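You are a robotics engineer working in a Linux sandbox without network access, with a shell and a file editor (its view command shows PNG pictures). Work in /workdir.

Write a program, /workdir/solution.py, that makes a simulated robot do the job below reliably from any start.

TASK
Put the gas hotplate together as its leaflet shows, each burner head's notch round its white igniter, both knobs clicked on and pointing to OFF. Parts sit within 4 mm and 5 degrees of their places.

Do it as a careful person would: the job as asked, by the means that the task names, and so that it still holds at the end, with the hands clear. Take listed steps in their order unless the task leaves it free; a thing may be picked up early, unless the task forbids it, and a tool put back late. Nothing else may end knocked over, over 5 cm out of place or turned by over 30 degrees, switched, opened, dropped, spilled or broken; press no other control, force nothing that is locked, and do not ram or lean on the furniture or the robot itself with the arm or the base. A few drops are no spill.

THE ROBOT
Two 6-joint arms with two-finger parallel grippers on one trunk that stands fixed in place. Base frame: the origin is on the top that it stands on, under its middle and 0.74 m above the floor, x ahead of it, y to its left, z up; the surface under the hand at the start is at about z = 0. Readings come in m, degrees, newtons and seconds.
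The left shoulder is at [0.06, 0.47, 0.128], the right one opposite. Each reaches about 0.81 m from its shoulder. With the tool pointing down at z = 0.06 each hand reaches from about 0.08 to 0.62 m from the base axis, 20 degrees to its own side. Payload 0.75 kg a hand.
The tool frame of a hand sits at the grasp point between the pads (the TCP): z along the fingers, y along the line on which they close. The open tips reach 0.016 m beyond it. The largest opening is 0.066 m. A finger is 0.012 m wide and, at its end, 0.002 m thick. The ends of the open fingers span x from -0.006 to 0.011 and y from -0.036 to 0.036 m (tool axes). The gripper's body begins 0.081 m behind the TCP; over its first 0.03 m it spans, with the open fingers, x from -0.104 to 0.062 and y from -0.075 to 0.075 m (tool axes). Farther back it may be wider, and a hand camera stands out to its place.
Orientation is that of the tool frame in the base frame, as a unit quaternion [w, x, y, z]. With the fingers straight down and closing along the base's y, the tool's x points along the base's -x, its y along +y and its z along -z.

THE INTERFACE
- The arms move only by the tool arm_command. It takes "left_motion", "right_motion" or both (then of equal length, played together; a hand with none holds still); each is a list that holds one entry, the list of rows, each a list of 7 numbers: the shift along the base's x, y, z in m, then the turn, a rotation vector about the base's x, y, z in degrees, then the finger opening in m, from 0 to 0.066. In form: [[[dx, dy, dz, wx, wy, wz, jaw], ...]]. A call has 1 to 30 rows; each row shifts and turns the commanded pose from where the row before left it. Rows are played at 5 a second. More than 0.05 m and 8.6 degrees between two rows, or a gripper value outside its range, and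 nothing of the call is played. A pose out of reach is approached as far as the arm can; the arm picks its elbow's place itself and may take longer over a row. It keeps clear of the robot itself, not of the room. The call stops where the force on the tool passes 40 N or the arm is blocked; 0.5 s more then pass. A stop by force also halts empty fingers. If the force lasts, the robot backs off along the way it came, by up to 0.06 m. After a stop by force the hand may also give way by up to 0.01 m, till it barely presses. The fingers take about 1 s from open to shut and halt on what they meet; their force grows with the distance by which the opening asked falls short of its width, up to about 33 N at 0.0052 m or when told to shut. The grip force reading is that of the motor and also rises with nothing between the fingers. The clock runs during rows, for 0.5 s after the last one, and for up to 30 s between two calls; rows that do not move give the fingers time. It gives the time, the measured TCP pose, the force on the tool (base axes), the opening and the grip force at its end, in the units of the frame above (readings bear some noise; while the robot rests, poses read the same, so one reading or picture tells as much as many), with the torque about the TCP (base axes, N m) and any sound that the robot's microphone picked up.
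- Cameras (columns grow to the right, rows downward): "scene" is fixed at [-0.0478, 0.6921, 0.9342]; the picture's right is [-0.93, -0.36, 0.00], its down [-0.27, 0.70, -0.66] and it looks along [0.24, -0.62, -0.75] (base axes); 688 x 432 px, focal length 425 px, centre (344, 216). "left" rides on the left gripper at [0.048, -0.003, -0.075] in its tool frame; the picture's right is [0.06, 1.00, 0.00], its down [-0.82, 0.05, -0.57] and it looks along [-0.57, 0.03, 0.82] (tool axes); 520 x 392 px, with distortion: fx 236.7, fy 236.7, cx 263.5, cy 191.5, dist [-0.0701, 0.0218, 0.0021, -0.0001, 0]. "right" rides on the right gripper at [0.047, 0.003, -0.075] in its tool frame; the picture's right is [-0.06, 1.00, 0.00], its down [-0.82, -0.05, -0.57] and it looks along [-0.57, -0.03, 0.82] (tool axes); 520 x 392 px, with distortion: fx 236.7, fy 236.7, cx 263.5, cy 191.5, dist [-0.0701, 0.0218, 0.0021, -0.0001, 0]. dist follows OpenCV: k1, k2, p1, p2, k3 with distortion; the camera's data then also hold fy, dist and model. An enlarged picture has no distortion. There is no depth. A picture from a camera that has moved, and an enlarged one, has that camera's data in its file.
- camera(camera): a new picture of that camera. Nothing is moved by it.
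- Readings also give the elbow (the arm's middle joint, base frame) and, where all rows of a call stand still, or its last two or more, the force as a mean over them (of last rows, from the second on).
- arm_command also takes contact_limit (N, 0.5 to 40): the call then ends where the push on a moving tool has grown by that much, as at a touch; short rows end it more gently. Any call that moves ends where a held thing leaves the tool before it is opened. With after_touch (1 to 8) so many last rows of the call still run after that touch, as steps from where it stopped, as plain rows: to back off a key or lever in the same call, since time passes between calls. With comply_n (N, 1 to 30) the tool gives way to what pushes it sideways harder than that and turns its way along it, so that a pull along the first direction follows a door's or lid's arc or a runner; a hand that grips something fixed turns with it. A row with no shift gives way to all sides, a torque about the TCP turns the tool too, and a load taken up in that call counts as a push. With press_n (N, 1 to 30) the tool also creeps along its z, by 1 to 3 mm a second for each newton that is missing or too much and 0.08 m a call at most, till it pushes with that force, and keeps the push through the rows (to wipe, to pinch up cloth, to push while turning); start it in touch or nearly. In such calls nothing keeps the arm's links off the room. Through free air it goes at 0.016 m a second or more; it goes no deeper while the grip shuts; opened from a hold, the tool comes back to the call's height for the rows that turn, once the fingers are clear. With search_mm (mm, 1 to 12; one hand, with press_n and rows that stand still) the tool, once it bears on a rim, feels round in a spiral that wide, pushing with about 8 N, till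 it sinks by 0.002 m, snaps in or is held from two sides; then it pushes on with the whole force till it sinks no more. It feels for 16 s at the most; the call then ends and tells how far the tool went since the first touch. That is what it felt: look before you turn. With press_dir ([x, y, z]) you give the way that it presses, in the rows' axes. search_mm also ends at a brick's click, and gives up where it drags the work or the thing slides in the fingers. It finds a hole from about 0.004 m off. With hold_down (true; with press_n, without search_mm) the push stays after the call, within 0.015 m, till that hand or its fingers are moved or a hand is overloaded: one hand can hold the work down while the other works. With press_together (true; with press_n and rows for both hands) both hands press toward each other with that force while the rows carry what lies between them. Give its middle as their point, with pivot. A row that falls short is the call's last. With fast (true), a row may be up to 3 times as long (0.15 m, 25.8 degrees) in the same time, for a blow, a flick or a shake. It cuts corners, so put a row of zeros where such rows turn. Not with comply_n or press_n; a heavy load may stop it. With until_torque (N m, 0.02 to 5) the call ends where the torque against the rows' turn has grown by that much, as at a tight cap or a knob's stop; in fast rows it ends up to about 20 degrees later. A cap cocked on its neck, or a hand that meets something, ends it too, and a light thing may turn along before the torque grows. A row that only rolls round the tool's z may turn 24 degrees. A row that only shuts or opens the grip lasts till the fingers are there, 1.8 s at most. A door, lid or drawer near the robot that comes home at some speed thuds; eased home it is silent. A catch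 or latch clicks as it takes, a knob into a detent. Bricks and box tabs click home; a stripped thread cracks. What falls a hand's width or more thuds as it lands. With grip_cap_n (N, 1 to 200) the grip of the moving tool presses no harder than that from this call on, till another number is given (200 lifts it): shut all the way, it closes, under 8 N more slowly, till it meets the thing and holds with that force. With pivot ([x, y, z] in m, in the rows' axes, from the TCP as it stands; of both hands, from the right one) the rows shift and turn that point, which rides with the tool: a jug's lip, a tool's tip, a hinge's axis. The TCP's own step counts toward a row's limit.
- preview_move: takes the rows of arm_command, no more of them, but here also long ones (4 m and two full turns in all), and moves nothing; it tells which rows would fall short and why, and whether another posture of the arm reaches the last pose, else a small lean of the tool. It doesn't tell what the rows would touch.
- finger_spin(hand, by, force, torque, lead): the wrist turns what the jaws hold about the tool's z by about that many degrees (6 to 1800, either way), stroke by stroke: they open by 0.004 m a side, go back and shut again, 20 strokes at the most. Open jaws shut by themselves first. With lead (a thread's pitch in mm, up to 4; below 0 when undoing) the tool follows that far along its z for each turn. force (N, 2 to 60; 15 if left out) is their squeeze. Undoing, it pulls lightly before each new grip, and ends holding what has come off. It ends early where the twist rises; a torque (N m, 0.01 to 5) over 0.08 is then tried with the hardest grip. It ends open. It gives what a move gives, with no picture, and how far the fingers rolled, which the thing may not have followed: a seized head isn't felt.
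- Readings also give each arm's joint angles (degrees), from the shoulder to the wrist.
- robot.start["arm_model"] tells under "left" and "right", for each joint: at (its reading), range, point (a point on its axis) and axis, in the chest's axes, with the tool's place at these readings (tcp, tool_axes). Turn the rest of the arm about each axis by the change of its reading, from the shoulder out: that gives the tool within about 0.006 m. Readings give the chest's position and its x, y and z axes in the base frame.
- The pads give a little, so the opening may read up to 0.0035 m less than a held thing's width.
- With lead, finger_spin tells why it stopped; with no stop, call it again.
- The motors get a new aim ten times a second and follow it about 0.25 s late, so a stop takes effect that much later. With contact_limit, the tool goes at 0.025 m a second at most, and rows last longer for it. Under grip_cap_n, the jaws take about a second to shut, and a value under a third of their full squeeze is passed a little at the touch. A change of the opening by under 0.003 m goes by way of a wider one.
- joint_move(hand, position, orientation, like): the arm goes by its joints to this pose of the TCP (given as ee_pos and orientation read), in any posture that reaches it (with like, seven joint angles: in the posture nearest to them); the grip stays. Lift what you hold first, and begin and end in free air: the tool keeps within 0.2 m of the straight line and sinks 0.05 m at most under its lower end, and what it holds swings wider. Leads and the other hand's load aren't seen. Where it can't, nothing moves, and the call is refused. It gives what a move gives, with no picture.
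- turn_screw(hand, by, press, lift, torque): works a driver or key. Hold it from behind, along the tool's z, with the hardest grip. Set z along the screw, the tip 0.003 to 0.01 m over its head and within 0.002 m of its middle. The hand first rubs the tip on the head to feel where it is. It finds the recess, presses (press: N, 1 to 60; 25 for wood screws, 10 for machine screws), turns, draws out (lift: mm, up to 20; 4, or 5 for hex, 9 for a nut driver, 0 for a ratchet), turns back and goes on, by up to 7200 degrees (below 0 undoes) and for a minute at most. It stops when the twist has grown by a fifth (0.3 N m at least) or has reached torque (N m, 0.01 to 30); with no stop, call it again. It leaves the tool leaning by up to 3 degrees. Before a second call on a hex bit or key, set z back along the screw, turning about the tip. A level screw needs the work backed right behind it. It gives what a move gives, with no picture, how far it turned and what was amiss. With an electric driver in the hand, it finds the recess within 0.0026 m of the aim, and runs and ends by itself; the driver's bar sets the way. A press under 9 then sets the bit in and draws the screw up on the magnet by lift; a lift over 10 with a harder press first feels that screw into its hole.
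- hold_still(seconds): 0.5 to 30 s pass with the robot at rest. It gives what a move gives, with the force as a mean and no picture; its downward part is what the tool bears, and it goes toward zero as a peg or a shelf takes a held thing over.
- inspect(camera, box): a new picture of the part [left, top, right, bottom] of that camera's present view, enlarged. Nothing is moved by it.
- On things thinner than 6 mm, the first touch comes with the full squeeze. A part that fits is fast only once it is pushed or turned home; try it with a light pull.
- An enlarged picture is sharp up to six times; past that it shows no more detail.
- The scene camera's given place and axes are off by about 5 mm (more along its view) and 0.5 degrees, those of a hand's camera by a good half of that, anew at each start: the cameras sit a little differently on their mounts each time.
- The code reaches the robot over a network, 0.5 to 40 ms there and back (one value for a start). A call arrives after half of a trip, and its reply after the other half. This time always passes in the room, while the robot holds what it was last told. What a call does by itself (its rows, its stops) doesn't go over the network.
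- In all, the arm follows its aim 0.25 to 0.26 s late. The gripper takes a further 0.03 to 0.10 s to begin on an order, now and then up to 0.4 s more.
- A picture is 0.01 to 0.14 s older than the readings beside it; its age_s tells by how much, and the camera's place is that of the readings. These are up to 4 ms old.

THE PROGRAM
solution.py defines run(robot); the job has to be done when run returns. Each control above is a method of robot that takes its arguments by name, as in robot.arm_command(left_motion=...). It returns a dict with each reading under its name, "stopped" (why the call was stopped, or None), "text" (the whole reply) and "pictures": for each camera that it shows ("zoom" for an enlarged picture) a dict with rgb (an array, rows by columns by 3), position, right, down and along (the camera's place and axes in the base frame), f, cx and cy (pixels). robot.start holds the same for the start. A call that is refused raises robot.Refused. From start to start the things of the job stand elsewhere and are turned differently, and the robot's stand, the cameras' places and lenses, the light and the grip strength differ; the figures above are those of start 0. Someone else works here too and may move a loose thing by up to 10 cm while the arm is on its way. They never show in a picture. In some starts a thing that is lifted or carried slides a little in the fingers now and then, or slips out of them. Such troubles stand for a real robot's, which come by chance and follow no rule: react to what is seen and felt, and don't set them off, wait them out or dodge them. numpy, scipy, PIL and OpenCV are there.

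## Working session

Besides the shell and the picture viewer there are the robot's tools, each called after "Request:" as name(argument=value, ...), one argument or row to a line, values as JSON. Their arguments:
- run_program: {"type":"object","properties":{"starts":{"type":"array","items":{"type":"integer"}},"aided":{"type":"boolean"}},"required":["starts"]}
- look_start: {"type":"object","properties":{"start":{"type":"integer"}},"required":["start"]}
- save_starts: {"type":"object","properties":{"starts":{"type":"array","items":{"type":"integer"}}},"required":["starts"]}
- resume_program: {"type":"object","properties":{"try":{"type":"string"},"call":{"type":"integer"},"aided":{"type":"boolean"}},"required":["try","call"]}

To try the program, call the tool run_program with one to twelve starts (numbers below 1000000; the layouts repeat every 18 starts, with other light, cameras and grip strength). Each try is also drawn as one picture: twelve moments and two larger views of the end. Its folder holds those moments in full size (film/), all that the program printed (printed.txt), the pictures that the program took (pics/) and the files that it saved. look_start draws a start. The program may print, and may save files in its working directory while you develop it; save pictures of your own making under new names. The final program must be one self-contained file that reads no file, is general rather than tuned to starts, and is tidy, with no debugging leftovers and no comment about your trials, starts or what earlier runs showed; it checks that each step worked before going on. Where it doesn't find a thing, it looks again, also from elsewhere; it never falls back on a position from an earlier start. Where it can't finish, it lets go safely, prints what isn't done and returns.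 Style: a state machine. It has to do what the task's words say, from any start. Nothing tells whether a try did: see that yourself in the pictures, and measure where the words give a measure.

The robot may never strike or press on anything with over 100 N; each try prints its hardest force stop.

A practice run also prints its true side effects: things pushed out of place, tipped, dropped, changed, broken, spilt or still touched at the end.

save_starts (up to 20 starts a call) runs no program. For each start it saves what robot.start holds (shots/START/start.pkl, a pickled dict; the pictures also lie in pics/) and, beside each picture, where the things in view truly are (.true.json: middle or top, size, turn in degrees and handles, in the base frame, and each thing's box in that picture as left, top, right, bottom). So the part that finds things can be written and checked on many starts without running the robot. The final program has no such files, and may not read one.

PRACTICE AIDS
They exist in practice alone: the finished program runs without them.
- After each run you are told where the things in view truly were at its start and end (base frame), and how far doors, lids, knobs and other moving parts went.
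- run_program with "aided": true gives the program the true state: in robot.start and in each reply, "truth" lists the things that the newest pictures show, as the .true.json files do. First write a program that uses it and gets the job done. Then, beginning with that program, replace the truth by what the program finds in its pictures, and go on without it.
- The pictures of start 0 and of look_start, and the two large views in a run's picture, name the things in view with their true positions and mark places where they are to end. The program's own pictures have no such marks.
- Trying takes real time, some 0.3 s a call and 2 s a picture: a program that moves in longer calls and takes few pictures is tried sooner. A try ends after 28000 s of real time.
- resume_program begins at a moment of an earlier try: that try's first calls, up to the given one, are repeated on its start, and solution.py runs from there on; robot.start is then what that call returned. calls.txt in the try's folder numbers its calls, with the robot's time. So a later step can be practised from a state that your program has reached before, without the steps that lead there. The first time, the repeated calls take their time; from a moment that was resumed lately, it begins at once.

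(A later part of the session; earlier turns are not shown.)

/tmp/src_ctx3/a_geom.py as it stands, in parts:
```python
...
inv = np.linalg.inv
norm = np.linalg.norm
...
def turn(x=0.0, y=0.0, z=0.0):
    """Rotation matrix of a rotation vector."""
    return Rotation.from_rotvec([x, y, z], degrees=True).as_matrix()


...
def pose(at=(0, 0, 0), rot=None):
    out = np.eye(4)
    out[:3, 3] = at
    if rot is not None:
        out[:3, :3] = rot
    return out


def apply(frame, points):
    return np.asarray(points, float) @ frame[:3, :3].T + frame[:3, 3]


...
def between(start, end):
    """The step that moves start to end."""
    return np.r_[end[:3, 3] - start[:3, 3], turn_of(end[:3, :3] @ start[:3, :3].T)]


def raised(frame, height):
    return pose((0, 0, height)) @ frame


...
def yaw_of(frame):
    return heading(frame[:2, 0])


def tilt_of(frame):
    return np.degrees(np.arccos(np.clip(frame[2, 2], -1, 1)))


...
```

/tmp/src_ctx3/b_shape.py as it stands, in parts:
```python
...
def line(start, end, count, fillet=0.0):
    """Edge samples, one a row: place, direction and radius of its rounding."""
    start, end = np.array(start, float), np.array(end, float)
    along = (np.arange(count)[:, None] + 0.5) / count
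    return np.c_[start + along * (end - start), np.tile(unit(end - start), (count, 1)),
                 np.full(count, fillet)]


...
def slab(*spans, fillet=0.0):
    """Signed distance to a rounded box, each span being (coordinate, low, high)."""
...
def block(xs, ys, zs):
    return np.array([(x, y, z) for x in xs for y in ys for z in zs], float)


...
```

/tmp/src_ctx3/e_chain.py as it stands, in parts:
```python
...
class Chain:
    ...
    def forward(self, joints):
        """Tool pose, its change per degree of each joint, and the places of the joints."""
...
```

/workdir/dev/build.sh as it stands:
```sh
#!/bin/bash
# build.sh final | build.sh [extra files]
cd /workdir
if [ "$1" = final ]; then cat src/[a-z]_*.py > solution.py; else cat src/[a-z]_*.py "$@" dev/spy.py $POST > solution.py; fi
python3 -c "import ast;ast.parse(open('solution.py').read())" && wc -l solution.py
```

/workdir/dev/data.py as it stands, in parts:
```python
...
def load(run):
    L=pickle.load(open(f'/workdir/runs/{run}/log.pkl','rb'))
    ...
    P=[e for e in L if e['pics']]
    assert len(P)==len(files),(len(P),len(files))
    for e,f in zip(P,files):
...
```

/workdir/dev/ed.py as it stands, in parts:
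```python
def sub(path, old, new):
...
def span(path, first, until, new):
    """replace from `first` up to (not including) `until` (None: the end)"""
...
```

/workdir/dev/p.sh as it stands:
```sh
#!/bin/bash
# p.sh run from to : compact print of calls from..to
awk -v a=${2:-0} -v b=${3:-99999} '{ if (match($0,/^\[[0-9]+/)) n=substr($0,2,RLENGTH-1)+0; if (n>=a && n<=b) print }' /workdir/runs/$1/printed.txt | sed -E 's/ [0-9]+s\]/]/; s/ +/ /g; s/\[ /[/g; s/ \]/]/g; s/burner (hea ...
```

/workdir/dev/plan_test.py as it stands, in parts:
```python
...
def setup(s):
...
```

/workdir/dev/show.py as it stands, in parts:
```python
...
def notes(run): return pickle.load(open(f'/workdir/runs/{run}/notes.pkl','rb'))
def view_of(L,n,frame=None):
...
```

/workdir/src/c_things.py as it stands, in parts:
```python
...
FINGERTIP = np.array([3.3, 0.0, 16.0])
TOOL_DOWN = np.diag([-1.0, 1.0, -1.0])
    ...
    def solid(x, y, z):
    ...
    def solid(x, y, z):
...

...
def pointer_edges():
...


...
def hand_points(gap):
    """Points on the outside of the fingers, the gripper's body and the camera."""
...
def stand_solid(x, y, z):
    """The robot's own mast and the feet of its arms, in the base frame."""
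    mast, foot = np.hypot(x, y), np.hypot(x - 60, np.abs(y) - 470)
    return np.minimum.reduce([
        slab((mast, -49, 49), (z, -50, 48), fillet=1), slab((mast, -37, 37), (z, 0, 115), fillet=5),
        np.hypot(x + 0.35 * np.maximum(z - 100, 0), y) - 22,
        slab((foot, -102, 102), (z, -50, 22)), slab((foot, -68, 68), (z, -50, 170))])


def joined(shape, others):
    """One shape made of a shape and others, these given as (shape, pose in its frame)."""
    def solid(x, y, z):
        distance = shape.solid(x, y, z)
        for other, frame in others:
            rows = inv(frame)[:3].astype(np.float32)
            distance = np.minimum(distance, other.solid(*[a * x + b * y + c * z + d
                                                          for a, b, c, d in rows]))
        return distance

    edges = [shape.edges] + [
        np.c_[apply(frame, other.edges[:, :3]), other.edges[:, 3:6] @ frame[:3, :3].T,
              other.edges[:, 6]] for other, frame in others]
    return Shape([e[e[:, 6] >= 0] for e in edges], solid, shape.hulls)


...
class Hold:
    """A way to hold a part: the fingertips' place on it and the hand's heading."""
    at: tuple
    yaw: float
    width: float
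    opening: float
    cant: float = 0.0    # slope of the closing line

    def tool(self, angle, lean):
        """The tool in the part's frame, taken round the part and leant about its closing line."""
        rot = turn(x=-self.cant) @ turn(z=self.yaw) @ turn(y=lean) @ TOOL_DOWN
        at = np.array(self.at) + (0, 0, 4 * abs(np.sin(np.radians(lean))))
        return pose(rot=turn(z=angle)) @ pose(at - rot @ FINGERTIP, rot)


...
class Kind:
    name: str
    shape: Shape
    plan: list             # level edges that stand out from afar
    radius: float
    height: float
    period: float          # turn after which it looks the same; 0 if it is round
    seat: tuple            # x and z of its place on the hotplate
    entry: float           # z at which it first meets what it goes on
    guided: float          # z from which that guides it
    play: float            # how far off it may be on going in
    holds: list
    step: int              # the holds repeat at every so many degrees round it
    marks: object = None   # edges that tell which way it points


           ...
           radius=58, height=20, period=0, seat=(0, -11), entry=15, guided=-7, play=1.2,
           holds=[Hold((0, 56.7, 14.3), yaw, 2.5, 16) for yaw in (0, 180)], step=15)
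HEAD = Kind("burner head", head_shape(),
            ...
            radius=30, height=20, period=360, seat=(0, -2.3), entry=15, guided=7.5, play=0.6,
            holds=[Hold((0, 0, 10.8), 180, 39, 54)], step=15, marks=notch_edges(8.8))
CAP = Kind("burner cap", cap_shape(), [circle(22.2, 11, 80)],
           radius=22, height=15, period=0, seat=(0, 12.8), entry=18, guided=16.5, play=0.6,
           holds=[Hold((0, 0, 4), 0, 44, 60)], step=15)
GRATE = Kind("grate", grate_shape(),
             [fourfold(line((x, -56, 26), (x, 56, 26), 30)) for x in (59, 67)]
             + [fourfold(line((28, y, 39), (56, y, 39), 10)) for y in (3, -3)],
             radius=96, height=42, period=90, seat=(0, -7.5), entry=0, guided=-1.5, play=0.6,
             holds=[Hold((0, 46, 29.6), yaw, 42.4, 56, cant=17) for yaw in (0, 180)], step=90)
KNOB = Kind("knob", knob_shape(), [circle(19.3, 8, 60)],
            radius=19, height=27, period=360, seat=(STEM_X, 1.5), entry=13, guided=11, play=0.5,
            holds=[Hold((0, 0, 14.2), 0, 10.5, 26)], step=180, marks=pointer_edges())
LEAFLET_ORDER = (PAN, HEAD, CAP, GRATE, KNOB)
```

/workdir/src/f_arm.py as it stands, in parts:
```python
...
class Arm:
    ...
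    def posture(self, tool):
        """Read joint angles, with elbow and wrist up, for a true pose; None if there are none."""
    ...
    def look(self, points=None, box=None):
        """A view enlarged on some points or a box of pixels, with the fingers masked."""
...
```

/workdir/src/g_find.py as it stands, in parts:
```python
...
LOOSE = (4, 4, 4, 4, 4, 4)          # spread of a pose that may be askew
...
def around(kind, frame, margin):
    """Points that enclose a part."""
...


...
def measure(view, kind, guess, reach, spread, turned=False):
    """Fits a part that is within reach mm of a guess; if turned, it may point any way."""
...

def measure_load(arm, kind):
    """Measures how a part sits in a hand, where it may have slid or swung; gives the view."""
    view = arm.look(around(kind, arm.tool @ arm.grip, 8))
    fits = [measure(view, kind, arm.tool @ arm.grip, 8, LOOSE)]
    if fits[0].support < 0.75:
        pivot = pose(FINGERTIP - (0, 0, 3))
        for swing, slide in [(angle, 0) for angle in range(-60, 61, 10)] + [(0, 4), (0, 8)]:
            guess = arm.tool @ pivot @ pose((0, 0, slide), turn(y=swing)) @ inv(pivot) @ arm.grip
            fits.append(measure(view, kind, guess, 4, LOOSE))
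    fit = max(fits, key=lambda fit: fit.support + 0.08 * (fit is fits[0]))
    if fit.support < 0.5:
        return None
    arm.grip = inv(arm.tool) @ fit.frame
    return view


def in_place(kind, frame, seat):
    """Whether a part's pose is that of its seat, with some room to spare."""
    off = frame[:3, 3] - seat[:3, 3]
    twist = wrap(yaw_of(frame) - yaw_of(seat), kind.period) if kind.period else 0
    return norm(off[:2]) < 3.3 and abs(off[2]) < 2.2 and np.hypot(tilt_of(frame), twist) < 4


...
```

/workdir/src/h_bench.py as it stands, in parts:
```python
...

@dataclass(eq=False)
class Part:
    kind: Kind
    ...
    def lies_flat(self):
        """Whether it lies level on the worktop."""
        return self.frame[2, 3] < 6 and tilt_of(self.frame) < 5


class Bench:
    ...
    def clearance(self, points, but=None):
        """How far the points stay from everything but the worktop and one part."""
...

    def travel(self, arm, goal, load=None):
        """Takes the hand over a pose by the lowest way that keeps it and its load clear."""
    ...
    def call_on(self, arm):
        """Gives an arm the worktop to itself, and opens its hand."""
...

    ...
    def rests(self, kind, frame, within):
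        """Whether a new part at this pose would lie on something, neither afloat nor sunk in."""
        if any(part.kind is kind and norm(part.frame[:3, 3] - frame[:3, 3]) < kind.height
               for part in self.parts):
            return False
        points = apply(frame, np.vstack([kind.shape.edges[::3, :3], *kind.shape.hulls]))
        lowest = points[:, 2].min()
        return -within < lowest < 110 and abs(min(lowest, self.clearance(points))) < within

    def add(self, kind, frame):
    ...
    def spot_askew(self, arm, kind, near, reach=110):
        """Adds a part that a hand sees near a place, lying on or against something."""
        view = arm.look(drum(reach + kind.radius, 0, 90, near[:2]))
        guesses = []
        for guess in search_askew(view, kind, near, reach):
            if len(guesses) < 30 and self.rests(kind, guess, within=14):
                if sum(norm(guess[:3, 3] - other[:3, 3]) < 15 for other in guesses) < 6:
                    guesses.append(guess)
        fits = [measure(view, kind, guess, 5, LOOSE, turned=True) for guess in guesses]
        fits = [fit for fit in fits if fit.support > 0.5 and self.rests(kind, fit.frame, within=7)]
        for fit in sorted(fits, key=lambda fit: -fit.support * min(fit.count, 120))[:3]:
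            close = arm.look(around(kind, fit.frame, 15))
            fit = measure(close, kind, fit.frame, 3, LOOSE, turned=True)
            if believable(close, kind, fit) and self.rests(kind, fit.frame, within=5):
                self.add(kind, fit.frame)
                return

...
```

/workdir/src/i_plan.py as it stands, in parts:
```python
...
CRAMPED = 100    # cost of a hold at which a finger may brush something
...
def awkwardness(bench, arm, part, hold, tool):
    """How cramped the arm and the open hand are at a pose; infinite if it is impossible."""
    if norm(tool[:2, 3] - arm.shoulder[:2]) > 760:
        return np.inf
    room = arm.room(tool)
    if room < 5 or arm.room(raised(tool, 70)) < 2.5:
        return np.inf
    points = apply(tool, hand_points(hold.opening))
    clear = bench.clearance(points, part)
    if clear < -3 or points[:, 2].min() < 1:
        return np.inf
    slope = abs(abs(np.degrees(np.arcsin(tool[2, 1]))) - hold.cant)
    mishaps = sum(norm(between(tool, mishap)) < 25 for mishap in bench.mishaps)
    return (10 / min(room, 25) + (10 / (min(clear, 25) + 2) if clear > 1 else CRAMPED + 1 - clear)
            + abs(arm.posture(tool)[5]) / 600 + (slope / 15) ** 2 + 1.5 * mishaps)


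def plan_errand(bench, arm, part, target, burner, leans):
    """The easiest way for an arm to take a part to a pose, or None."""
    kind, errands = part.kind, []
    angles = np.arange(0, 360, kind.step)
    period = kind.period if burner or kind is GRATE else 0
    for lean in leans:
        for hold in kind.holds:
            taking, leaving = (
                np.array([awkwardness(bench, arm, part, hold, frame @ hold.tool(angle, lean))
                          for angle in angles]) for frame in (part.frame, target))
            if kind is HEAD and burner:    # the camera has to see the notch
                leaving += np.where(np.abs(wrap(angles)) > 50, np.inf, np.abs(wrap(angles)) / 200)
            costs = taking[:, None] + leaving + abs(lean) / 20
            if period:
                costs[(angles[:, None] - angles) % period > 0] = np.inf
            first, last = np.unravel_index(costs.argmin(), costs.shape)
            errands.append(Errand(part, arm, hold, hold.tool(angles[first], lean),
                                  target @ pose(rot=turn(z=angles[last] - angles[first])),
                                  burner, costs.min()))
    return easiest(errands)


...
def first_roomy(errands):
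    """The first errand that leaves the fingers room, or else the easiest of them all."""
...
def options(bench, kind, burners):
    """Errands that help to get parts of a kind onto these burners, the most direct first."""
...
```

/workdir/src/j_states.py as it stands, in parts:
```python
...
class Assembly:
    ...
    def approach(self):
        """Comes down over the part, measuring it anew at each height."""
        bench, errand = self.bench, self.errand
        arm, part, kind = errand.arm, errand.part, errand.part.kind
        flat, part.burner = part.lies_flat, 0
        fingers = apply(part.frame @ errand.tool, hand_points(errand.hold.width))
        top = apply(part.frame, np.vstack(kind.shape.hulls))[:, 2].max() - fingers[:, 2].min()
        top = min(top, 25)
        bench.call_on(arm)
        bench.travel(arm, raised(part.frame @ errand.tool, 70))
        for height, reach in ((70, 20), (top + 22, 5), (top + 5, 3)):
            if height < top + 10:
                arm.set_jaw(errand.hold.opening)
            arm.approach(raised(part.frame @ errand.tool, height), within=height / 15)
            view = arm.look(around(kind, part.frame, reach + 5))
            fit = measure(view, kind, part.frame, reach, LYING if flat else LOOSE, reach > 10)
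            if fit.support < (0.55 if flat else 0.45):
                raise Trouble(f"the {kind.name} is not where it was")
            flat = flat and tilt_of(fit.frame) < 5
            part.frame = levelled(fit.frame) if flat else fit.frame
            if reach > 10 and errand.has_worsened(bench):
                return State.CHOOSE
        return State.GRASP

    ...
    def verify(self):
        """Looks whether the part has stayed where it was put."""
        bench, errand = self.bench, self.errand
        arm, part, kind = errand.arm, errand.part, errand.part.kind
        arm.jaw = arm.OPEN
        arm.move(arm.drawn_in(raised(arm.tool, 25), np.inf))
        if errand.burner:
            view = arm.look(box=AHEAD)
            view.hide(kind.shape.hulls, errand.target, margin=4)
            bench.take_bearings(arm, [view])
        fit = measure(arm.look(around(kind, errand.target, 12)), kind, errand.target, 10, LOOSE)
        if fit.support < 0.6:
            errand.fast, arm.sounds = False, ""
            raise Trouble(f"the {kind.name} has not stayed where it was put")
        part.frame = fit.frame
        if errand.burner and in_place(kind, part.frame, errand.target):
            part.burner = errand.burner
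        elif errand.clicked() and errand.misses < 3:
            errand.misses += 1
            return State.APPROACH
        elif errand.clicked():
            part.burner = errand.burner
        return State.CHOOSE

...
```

```bash
cd /workdir; grep -h "plate moved" runs/012_start*/printed.txt | awk '{print $7, $8}' | sort -n | head -4;  W=150 dev/p.sh 012_start7 1205 1270 | awk '/CHECK/{c=1} c' | sed -E 's/ at \[[^]]*\]//; s/yaw [-0-9.]+ //; s/\| T.*//' | head -50; W=260 dev/p.sh 012_start17 848 935 | grep -v "grip vs"
```

```text
0.65 1164
0.68 991
0.7 891
0.71 353
[1220] CHECK
[1222] bearings True sup 0.83 1208 [0.05 0.48 -0.24 -0.04 -0.04 -0.05]
[1223] meas knob sup 0.94 148 tilt 0.4 d [-0.3 0.1 -0.6 0.4 0.2 -0.1] 
[1224] meas grate sup 0.88 349 tilt 0.3 d [-0.1 0.1 0. 0.1 0.1 0.1] 
[1225] meas cap sup 0.93 150 tilt 1.9 d [-0. 0.3 -0.1 0.6 -1.2 -0.] 
[1226] meas head sup 1.0 56 tilt 0.5 d [0.1 0.1 -0.3 -0.1 0.4 0.] 
[1227] meas pan sup 0.93 233 tilt 0.2 d [-0.2 0.2 -0. -0.2 0.1 0.] 
[1229] bearings True sup 0.85 1343 [-0.35 -0.19 -0.05 0.08 -0.06 0.03]
[1230] meas knob sup 0.98 126 tilt 0.4 d [-0.2 0.2 -0.5 -0. 0.2 -0.1] 
[1231] meas grate sup 0.9 346 tilt 0.2 d [0. -0.4 0.2 -0.3 -0.1 0.1] 
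[1232] meas cap sup 0.84 147 tilt 0.9 d [-0.9 -1.6 1.3 1.6 0.5 0.] 
[1233] meas head sup 0.98 52 tilt 0.6 d [0.5 0.5 -1.3 -0.5 0.5 -1.] 
[1234] meas pan sup 0.89 238 tilt 0.1 d [-0.1 -0.1 0. 0.1 -0.1 -0.] 
[1237] bearings True sup 0.85 1258 [-0.13 -0.02 0.14 -0.06 -0.15 0.03]
[1238] meas knob sup 0.98 168 tilt 0.1 d [-0.6 -0.1 -0.9 0.1 -0. 0.4] 
[1239] meas grate sup 0.89 323 tilt 0.1 d [0.1 -0. -0.1 -0.1 -0. 0.1] 
[1240] meas cap sup 0.89 141 tilt 1.5 d [0.6 0.8 0.8 0.7 -0.8 0.] 
[1241] meas head sup 0.89 83 tilt 2.2 d [0.1 0.1 -0.3 0.9 -1.9 0.7] 
[1242] meas pan sup 0.93 225 tilt 0.3 d [-0. 0.3 0.1 -0.1 -0.2 -0.] 
[1245] bearings True sup 0.82 1131 [-0.14 -0.6 -0.16 0.17 -0.06 -0.04]
[1246] meas knob sup 0.95 127 tilt 0.3 d [-0.1 0. 0. 0.3 0.5 0.1] 
[1247] meas grate sup 0.87 348 tilt 0.1 d [0.1 0.1 -0.3 0.2 -0. -0.] 
[1248] meas cap sup 0.91 150 tilt 1.0 d [-0.5 -0.5 0.5 0.8 0.4 -0.] 
[1249] meas head sup 0.98 54 tilt 0.7 d [0.6 0.7 -1.6 -0. 1. -0.6] 
[1250] meas pan sup 0.86 253 tilt 0.6 d [-0.1 -0. -0.5 0.4 -0.1 -0.] 
[1252] bearings True sup 0.79 1380 [-0.22 1.44 -0.03 -0.33 -0.16 -0.05]
[1253] meas knob sup 0.97 179 tilt 0.1 d [-0.1 -0.1 -0.2 0.3 0.2 0.6] 
[1254] meas grate sup 0.87 342 tilt 0.2 d [-0.1 0.5 0. 0.5 -0.1 0.1] 
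[1255] meas cap sup 0.83 144 tilt 1.2 d [-0.6 0.9 -0.5 0.9 2. -0.] 
[1256] meas head sup 1.0 52 tilt 0.3 d [0.3 0.3 -0.1 0.1 0.2 -0.] 
[1257] meas pan sup 0.95 217 tilt 0.2 d [-0.3 0.1 0.1 -0. -0. -0.] 
[1260] bearings True sup 0.79 1317 [0.3 -1.86 -0.28 0.32 0.03 0.07]
[1261] meas knob sup 0.97 192 tilt 0.2 d [-0.6 0.3 -0.8 0.2 -0. -0.] 
[1262] meas grate sup 0.87 333 tilt 0.3 d [0. 0.2 -0.3 0.3 -0.2 0.] 
[1263] meas cap sup 0.88 147 tilt 0.2 d [0.4 -0.7 0.2 -0.1 0.9 0.] 
[1264] meas head sup 0.89 83 tilt 0.9 d [0.2 0.6 -0. -0.2 -0.4 -0.3] 
[1265] meas pan sup 0.89 234 tilt 0.4 d [-0.2 0. -0.3 0.3 0.1 0.] 
[1265] CHOOSE
[1266] plate moved False sup 0.83 2321 [0.19 -0.51 -0.7 0.19 0. 0.08]
[1266] FINISH
real 2289 s, cpu 102 s, pictures 286
. .
[848] load grate True sup 0.57 0.57 16 at [432.8 -98. 66.5] d [-1.8 1.4 1.5 2.1 3.2 -0.7] | T [-2. 2.8 -2.4] yaw 5.3 tilt 31
[848] CARRY
[850] ALIGN
[852] load grate True sup 0.63 0.63 16 at [370.3 -51.2 95.3] d [0.2 0.3 -0.8 0.3 0.7 -0.2] | T [-0.4 0.6 -4.7] yaw -0.1 tilt 7
[852] bearings True sup 0.68 1182 [0.57 -0.41 0.65 0.18 0.29 0.15]
[859] load grate True sup 0.61 0.61 16 at [371.8 -51.3 79.3] d [0.5 -0.2 0.8 -0.1 -1.3 -0.3] | T [0.1 0.6 -2.7] yaw -1.0 tilt 7
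[859] bearings True sup 0.7 997 [-0.05 -0.23 -0.39 0.04 0.04 -0.09]
[864] load grate True sup 0.59 0.59 16 at [372.1 -51.3 68.8] d [0.1 -0.1 0.2 0. -0.3 -0.1] | T [0. 0.6 -3.2] yaw -0.1 tilt 7
[864] bearings True sup 0.71 917 [-0.01 0.22 -0.09 0.01 0.07 -0.06]
[865] miss [0.12 0.12 -12.05 -0.1 0.15 -0.04] gap 40.3
[865] INSERT
[869] lower 16.0/2 16.0/6 16.0/10 stray 0.28
[872] lower 16.0/5 16.0/8 stray 0.0
[878] lower 16.0/6 16.0/9 stray 0.01
[885] lower 16.1/2 16.1/6 16.1/9 stray 0.9
[893] lower 15.9/5 15.9/6 15.9/9 stray 0.1
[900] lower 16.0/6 16.0/10 stray 0.0
[900] miss [1.23 0.33 -12.17 -0.21 0.02 0.06] gap 40.5
[900] WITHDRAW
[907] rise 0.0/4 0.3/-6 1.1/-5 1.7/-6 3.6/-6 5.6/-7 12.0/-6 20.3/-6 stray 2.56
[907] ALIGN
[909] load grate True sup 0.65 0.66 16 at [370.8 -51.1 89.] d [0. 0.4 -0.3 0.4 0.3 0.1] | T [0.8 0.6 -3.] yaw -0.6 tilt 8
[909] bearings True sup 0.7 1086 [0.19 -0.06 0.09 0.08 0.08 0.08]
[915] load grate True sup 0.59 0.61 16 at [371.2 -52. 78.1] d [0. -0.2 0.3 -0.1 -0.3 -0.1] | T [0.1 0.1 -2.9] yaw 0.1 tilt 7
[915] bearings True sup 0.73 974 [-0.19 0.13 -0.1 -0.14 -0.11 -0.06]
[920] load grate True sup 0.59 0.59 16 at [371.6 -51.8 68.2] d [0.1 0.1 0.1 0.1 -0.2 -0.] | T [0.5 1.2 -2.8] yaw -0.9 tilt 7
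[920] bearings True sup 0.69 894 [0.08 -0.35 0.03 0.09 0.14 -0.04]
[925] miss [0.21 0.07 -11.89 -0.1 0.23 -0.11] gap 40.5
[925] INSERT
[928] lower 15.8/7 15.8/6 15.8/13 stray 0.51
```

```bash
cd /workdir/dev; cat > t11.py <<'E'
from show import *
for run,ns in (('012_start17',(852,859,864,915,1082)),('012_start5',(669,925,1143)),('011_start3',range(860,880))):
    L,P=load(run); N=notes(run)
    for n in ns:
        M=[m for m in N if m.get('view')==n and m['what']=='measure']
        if not M: continue
        m=M[0]; v=view_of(L,n,m['frame']); tool=m['frame']@inv(L[n-1]['frame'])@L[n-1]['tool']; grip=inv(tool)@m['guess']
        pivot=pose(FINGERTIP-(0,0,3)); R=[]
        for x in range(-24,25,6):
            for y in range(-30,31,6):
                f=measure(v,GRATE,tool@pivot@pose(rot=turn(x,y))@inv(pivot)@grip,4,LOOSE); R.append((round(f.support,2),f.count,x,y,round(tilt_of(f.frame),1).item()))
        print(run,n,round(m['support'],2),sorted(R)[::-1][:7])
E
python3 t11.py; python3 show.py 012_start17 859 1082
```

```text
012_start17 852 0.63 [(0.87, 214, -6, 6, 7.3), (0.87, 214, -6, 0, 7.3), (0.86, 214, -6, -12, 7.2), (0.85, 214, -6, -6, 7.3), (0.63, 218, 0, 6, 1.0), (0.63, 217, 0, 0, 0.9), (0.62, 209, -6, 12, 12.4)]
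012_start17 859 0.61 [(0.87, 212, -6, 0, 7.4), (0.86, 212, -6, -6, 7.4), (0.85, 212, -6, -12, 7.4), (0.66, 205, -6, 6, 5.2), (0.61, 216, 0, 0, 2.0), (0.61, 207, -6, 12, 11.2), (0.61, 201, -12, 6, 7.4)]
012_start17 864 0.59 [(0.9, 215, -6, -6, 7.2), (0.89, 215, -6, 0, 7.2), (0.87, 215, -6, -12, 7.2), (0.66, 201, -6, 6, 5.8), (0.6, 209, -6, 12, 13.1), (0.59, 217, 0, 0, 0.4), (0.58, 194, -12, 0, 10.4)]
012_start17 915 0.59 [(0.87, 213, -6, 0, 6.8), (0.87, 212, -6, -12, 6.8), (0.86, 213, -6, 6, 6.8), (0.86, 213, -6, -6, 6.8), (0.62, 207, -6, 12, 10.0), (0.59, 216, 0, 0, 0.3), (0.59, 216, 0, -6, 0.3)]
012_start17 1082 0.46 [(0.85, 261, 6, 0, 5.9), (0.85, 261, 6, -6, 5.9), (0.85, 260, 0, 6, 5.9), (0.63, 235, 6, 6, 6.4), (0.57, 224, 6, 12, 10.7), (0.56, 232, 12, 12, 9.0), (0.56, 209, 18, 0, 15.6)]
012_start5 669 0.41 [(0.86, 189, -12, 6, 19.3), (0.86, 189, -12, 0, 19.3), (0.86, 189, -18, 0, 19.3), (0.86, 189, -18, -6, 19.3), (0.71, 168, -18, 12, 18.4), (0.7, 175, -18, 6, 18.7), (0.65, 191, -24, -6, 19.8)]
012_start5 925 0.37 [(0.86, 187, -18, 0, 20.6), (0.71, 171, -18, 6, 19.9), (0.65, 183, -18, -6, 20.3), (0.57, 162, -24, 6, 20.3), (0.55, 163, -24, 12, 20.2), (0.55, 159, -24, 0, 24.1), (0.54, 209, -12, -6, 14.8)]
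012_start5 1143 0.34 [(0.86, 190, 12, 0, 20.3), (0.85, 190, 18, -6, 20.3), (0.85, 190, 12, -6, 20.3), (0.68, 188, 18, 0, 17.3), (0.66, 188, 18, 6, 17.3), (0.61, 182, 24, 0, 19.8), (0.58, 211, 6, 0, 13.8)]
011_start3 869 0.45 [(0.87, 119, 0, -12, 15.8), (0.87, 119, 0, -18, 15.8), (0.77, 87, 12, -24, 20.1), (0.75, 102, 6, -24, 24.0), (0.71, 103, 18, -30, 24.0), (0.7, 100, 6, -18, 18.2), (0.7, 88, 12, -18, 20.4)]
```

```bash
cd /workdir/dev; cat > sups.py <<'E'
import pickle,glob,sys,collections,numpy as np
S=collections.defaultdict(list)
for f in sum((glob.glob(f'/workdir/runs/{r}_start*/notes.pkl') for r in sys.argv[1:]),[]):
    st=None; best={}
    for m in pickle.load(open(f,'rb')):
        if m['what']=='state': st=m['name']
        if m['what']=='measure' and st not in('survey',):
            k=(m['kind'],st,m['view']); best[k]=max(best.get(k,0),m['support'])
    for (k,st,v),s in best.items(): S[k,st].append(s)
for k in sorted(S):
    a=np.sort(S[k]); print(*k,len(a),a[:6].round(2),'med',np.median(a).round(2))
E
python3 sups.py 012
```

```text
burner cap align 30 [0.84 0.86 0.88 0.88 0.88 0.88] med 0.92
burner cap approach 31 [0.73 0.83 0.84 0.85 0.85 0.88] med 0.94
burner cap check 54 [0.79 0.79 0.8  0.81 0.81 0.81] med 0.89
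burner cap grasp 10 [0.8  0.95 0.95 0.96 0.96 0.97] med 0.96
burner cap verify 10 [0.89 0.93 0.93 0.93 0.93 0.94] med 0.94
burner head align 42 [0.8  0.84 0.85 0.86 0.87 0.87] med 0.9
burner head approach 60 [0.83 0.84 0.84 0.85 0.85 0.86] med 0.94
burner head check 54 [0.81 0.82 0.82 0.83 0.83 0.86] med 0.96
burner head grasp 19 [0.83 0.86 0.89 0.89 0.9  0.93] med 0.93
burner head put_down 7 [0.85 0.88 0.9  0.92 0.93 0.94] med 0.92
burner head verify 18 [0.81 0.87 0.87 0.87 0.88 0.88] med 0.91
drip pan align 36 [0.82 0.82 0.85 0.86 0.86 0.87] med 0.93
drip pan approach 39 [0.88 0.89 0.89 0.9  0.9  0.91] med 0.93
drip pan check 54 [0.86 0.86 0.88 0.88 0.88 0.89] med 0.94
drip pan grasp 13 [0.85 0.86 0.89 0.92 0.92 0.93] med 0.93
drip pan put_down 1 [0.9] med 0.9
drip pan verify 13 [0.86 0.89 0.92 0.93 0.93 0.93] med 0.94
grate align 27 [0.57 0.59 0.59 0.59 0.61 0.61] med 0.84
grate approach 113 [0.26 0.79 0.81 0.82 0.82 0.82] med 0.9
grate check 15 [0.86 0.86 0.87 0.87 0.87 0.87] med 0.88
grate grasp 23 [0.37 0.39 0.39 0.4  0.41 0.41] med 0.49
grate put_down 3 [0.83 0.89 0.93] med 0.89
grate verify 9 [0.83 0.89 0.89 0.9  0.9  0.91] med 0.9
knob align 15 [0.94 0.95 0.95 0.96 0.96 0.98] med 0.98
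knob approach 43 [0.91 0.92 0.92 0.93 0.94 0.94] med 0.95
knob check 12 [0.86 0.87 0.87 0.94 0.95 0.97] med 0.97
knob grasp 7 [0.96 0.97 0.97 0.98 0.99 0.99] med 0.98
knob put_down 2 [0.96 0.98] med 0.97
knob verify 7 [0.88 0.93 0.95 0.96 0.97 0.97] med 0.96
```

```bash
cd /workdir/dev; python3 - <<'E'
from ed import *
p='src/g_find.py'
span(p,'def measure_load(arm, kind):','def in_place(','''def measure_tipped(view, kind, guess, reach, pivot):
    """Fits a part that may have tipped about a pivot: far about its y, less so about its x."""
    best = measure(view, kind, guess, reach, LOOSE)
    near, far = np.arange(-20, 21, 5), np.arange(30, 61, 10)
    for swing in sorted(block(near, np.r_[near, far, -far], (0,)), key=norm)[1:]:
        if best.support > 0.78:
            break
        fit = measure(view, kind, pivot @ pose(rot=turn(*swing)) @ inv(pivot) @ guess, 6, LOOSE)
        if fit.support > best.support + 0.05 and fit.count > 50:
            best = fit
    return best


def measure_load(arm, kind):
    """Measures how a part sits in a hand, where it may have slid or swung; gives the view."""
    view = arm.look(around(kind, arm.tool @ arm.grip, 8))
    fit = measure_tipped(view, kind, arm.tool @ arm.grip, 8, arm.tool @ pose(FINGERTIP - (0, 0, 3)))
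    if fit.support < 0.6:
        return None
    arm.grip = inv(arm.tool) @ fit.frame
    return view


''')
p='src/c_things.py'
span(p,'''    cant: float = 0.0''','''@dataclass(eq=False)
class Kind''','''    step: int            # it repeats at every so many degrees round the part
    lean: float = 0.0
    cost: float = 0.0

    def tool(self, angle, lean):
        """The tool in the part's frame, taken round the part and leant about its closing line."""
        rot = turn(z=self.yaw) @ turn(y=self.lean + lean) @ TOOL_DOWN
        at = np.array(self.at) + (0, 0, 4 * abs(np.sin(np.radians(lean))))
        return pose(rot=turn(z=angle)) @ pose(at - rot @ FINGERTIP, rot)


''')
sub(p,"    step: int              # the holds repeat at every so many degrees round it\n","")
sub(p,"yaw, 2.5, 16) for yaw in (0, 180)], step=15)","yaw, 2.5, 16, step=15) for yaw in (0, 180)])")
sub(p,"180, 39, 54)], step=15,","180, 39, 54, step=15)],")
sub(p,"0, 44, 60)], step=15)","0, 44, 60, step=15)])")
sub(p,"holds=[Hold((0, 46, 29.6), yaw, 42.4, 56, cant=17) for yaw in (0, 180)], step=90)","""holds=[Hold((x, 63, 19.3), yaw, 6.5, 20, step=90, lean=8)
                    for x, yaw in ((10.8, 0), (-10.8, 180))])""")
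sub(p,"holds=[Hold((0, 0, 14.2), 0, 10.5, 26)], step=180, marks=pointer_edges())","""holds=[Hold((0, 0, 14.2), 0, 10.5, 26, step=180),
                   Hold((0, 0, 3.5), 0, 38, 50, step=15, cost=3)], marks=pointer_edges())""")
sub(p,'''def joined(shape''','''def foot_clearance(tool, gap):
    """How far the fingers' bounding boxes, which the robot keeps off its arms' feet, stay clear."""
    across = gap / 2 + np.array([0, 20, 40])
    x, y, z = apply(tool, block((-28, 22), np.r_[across, -across], (16, -20, -55))).T
    foot = np.hypot(x - 60, np.abs(y) - 470)
    return min(slab((foot, -99, 99), (z, -50, 24)).min(), slab((foot, -88, 88), (z, -50, 100)).min())


def joined(shape''')
sub(p,"slab((foot, -102, 102), (z, -50, 22)), slab((foot, -68, 68), (z, -50, 170))])","slab((foot, -100, 100), (z, -50, 22)), slab((foot, -68, 68), (z, -50, 170))])")
p='src/i_plan.py'
span(p,"    points = apply(tool, hand_points(hold.opening))","def plan_errand",'''    points = apply(tool, hand_points(hold.opening))
    clear = bench.clearance(points, part)
    if foot_clearance(tool, hold.opening) < 40:
        clear = min(clear, foot_clearance(arm.chain.forward(arm.posture(tool))[0], hold.opening))
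    if clear < -3 or points[:, 2].min() < min(part.frame[2, 3], 0) + 1:
        return np.inf
    slope = np.degrees(np.arcsin(tool[2, 1]))
    mishaps = sum(norm(between(tool, mishap)) < 12 for mishap in bench.mishaps)
    return (10 / min(room, 25) + (10 / (min(clear, 25) + 2) if clear > 1 else CRAMPED + 1 - clear)
            + abs(arm.posture(tool)[5]) / 600 + (slope / 15) ** 2
            + 1.5 * mishaps + CRAMPED * (mishaps // 2))


''')
sub(p,"    angles = np.arange(0, 360, kind.step)\n","")
sub(p,"        for hold in kind.holds:\n","        for hold in kind.holds:\n            angles = np.arange(0, 360, hold.step)\n")
sub(p,"+ leaving + abs(lean) / 20","+ leaving + abs(lean) / 20 + hold.cost")
p='src/h_bench.py'
sub(p,"self.frame[2, 3] < 6 and","self.frame[2, 3] < 8 and")
sub(p,"        return -within < lowest < 110 and abs(min(lowest, self.clearance(points))) < within\n","""        clear = self.clearance(points)
        on_worktop = abs(lowest) < within + 4 and clear > -within
        return on_worktop or (0 < lowest < 110 and abs(clear) < within)
""")
sub(p,"""        lowest = points[:, 2].min()
        clear = self.clearance(points)
""","""        lowest, clear = points[:, 2].min(), self.clearance(points)
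""")
sub(p,"""            fit = measure(close, kind, fit.frame, 3, LOOSE, turned=True)
""","""            guess = measure(close, kind, fit.frame, 3, LOOSE, turned=True).frame
            fit = measure_tipped(close, kind, guess, 3, guess)
""")
p='src/j_states.py'
sub(p,"""        fit = measure(arm.look(around(kind, errand.target, 12)), kind, errand.target, 10, LOOSE)
""","""        view = arm.look(around(kind, errand.target, 12))
        fit = measure_tipped(view, kind, errand.target, 10, errand.target)
""")
sub(p,"""        bench.call_on(arm)
        bench.travel(arm, raised(part.frame @ errand.tool, 70))
""","""        bench.call_on(arm)
        if foot_clearance(part.frame @ errand.tool, arm.OPEN) < 25:
            arm.jaw = errand.hold.opening
        bench.travel(arm, raised(part.frame @ errand.tool, 70))
""")
E
cat > t12.py <<'E'
from plan_test import *
A,b=setup(0)
L,P=load('012_start0')
import re
txt=open('../runs/012_start0/printed.txt').read()
print([l for l in txt.split('\n') if 'calib ' in l])
for h in GRATE.holds:
    for g in (6.5,20): print(GRATE.shape.solid(*apply(h.tool(0,0),hand_points(g)).T).min())
E
python3 t12.py
```

```text
['[50 100s] calib 14 miss 0.43 plate [368.77 -17.58  64.     0.     0.    -0.5 ] (array([-0.7, -0.3,  0.2,  2.4,  0. , -3.6]), array([-1.3, -0.5,  0.7,  0.1,  0.4,  0. ])) (array([-1.7, -0.3,  0.3,  2.4,  2.3, -1.8]), array([-0.2, -0.8,  1.2, -0.2, -0.1,  0.5]))']
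0.04588642548769073
1.891488282784906
0.04588642548769073
1.8914882827849078
```

```bash
cd /workdir/dev; cat > t12.py <<'E'
from plan_test import *
for off in ([-1.7, -0.3,  0.3,  2.4,  2.3, -1.8],[0,0,0,0,0,0],[0,0,0,0,-3,0]):
  for x in (181,189):
    A,b=setup(0); arm=b.arms[1]; arm.offsets=np.array(off,float)
    k=min((p for p in b.parts if p.kind is KNOB),key=lambda p:p.frame[0,3]); k.frame[0,3]=x
    b.parts=[k]
    e=first_roomy(options(b,KNOB,[1,-1]))
    T=k.frame@e.tool if e else None
    print(off,x,e and (e.burner,round(e.cost,1),e.hold.width,round(180-tilt_of(e.tool)),round(yaw_of(T)),foot_clearance(T,e.hold.opening).round(),arm.chain.forward(arm.posture(T))[0][:3,3].round(),T[:3,3].round(),arm.posture(T).round()))
E
python3 t12.py
```

```text
[-1.7, -0.3, 0.3, 2.4, 2.3, -1.8] 181 (0, np.float64(8.2), 38, 20, -170, np.float64(9.0), array([ 199., -445.,   16.]), array([ 189., -444.,   19.]), array([ 13., -10., 149.,  -2.,  59.,   2.]))
[-1.7, -0.3, 0.3, 2.4, 2.3, -1.8] 189 (0, np.float64(5.3), 10.5, 10, -140, np.float64(-2.0), array([ 204., -440.,   30.]), array([ 194., -441.,   30.]), array([ 19., -21., 153.,  -7.,  55., -18.]))
[0, 0, 0, 0, 0, 0] 181 (0, np.float64(8.6), 38, 20, -170, np.float64(9.0), array([ 189., -444.,   19.]), array([ 189., -444.,   19.]), array([ 11., -10., 150.,   0.,  61.,   1.]))
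[0, 0, 0, 0, 0, 0] 189 (0, np.float64(7.9), 38, 10, -170, np.float64(16.0), array([ 195., -444.,   19.]), array([ 195., -444.,   19.]), array([ 11., -18., 154.,   0.,  54.,   1.]))
[0, 0, 0, 0, -3, 0] 181 (0, np.float64(9.9), 38, 40, -170, np.float64(12.0), array([ 186., -444.,   23.]), array([ 194., -443.,   16.]), array([ 11.,   7., 139.,   0.,  77.,   0.]))
[0, 0, 0, 0, -3, 0] 189 (0, np.float64(8.4), 38, 10, -170, np.float64(16.0), array([ 185., -446.,   21.]), array([ 195., -444.,   19.]), array([ 11., -18., 154.,   0.,  57.,   1.]))
```

```bash
cd /workdir; dev/build.sh; awk 'length>100{print FILENAME": "FNR": "length}' src/*.py; cd dev; OMP_NUM_THREADS=1 python3 plan_test.py 0 1 3 7 11 > /tmp/pa.txt 2>&1 & cd /workdir/dev; OMP_NUM_THREADS=1 python3 plan_test.py 8 9 10 14 17 > /tmp/pb.txt 2>&1; wait; cat /tmp/pa.txt /tmp/pb.txt | sed -E 's/ pL1.*\| c[LR]-?1 [^|]*\|//'
```

```text
2162 solution.py
src/c_things.py: 187: 101
0 10 10 24s gR-1 c3.7 z110 lean8 | gR1 c4.5 z125v lean8 | kR-1 c2.1 z95v | kR(156, -10) c8.0 z110 lean10 | kL1 c2.3 z95
1 10 10 31s gR-1 c3.7 z95 lean8 | gR1 c4.5 z125 lean8 | kR-1 c2.2 z95v | kR(156, -10) c4.0 z45v | kL1 c2.2 z95
3 10 10 23s gR-1 c3.7 z95 lean8 | gR1 c4.0 z160 lean8 | kR-1 c2.1 z95v | kR1 c2.4 z95v
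7 10 10 22s gR-1 c3.7 z110 lean8 | gR(96, -130) c5.8 z125 lean8 | gL1 c4.1 z125 lean8 | kR-1 c2.2 z95v | kR(114, -10) c4.8 z45v | kL1 c2.7 z95
11 10 10 23s gR-1 c3.8 z95 lean8 | gR(126, -130) c5.8 z110v lean8 | gL1 c4.1 z125 lean8 | kR-1 c2.2 z95v | kR(144, 10) c4.2 z45v | kL1 c2.3 z95
8 10 10 21s gR-1 c3.7 z110 lean8 | gR(96, -130) c5.8 z125v lean8 | gL1 c4.1 z125 lean8 | kR-1 c2.1 z95v | kR(114, -10) c4.8 z45v | kL1 c2.7 z95
9 10 10 23s gR-1 c3.7 z95 lean8 | gR1 c4.1 z125v lean8 | kR-1 c2.2 z95v | kR1 c6.5 z110v
10 10 10 29s gR-1 c3.7 z95 lean8 | gR1 c4.4 z125 lean8 | kR-1 c2.1 z95v | kR(156, -10) c5.0 z95v | kL1 c2.3 z95
14 10 10 21s gR-1 c3.7 z110 lean8 | gR(96, -130) c5.8 z110 lean8 | gL1 c4.1 z125 lean8 | kR-1 c2.1 z95v | kR(114, -10) c4.7 z45v | kL1 c2.6 z95
17 10 10 28s gR-1 c3.8 z95 lean8 | gR(126, 130) c5.8 z125 lean8 | gL1 c3.8 z95 lean8 | kR-1 c3.1 z95v | kR(126, 10) c5.0 z110v | kL1 c2.3 z95
```

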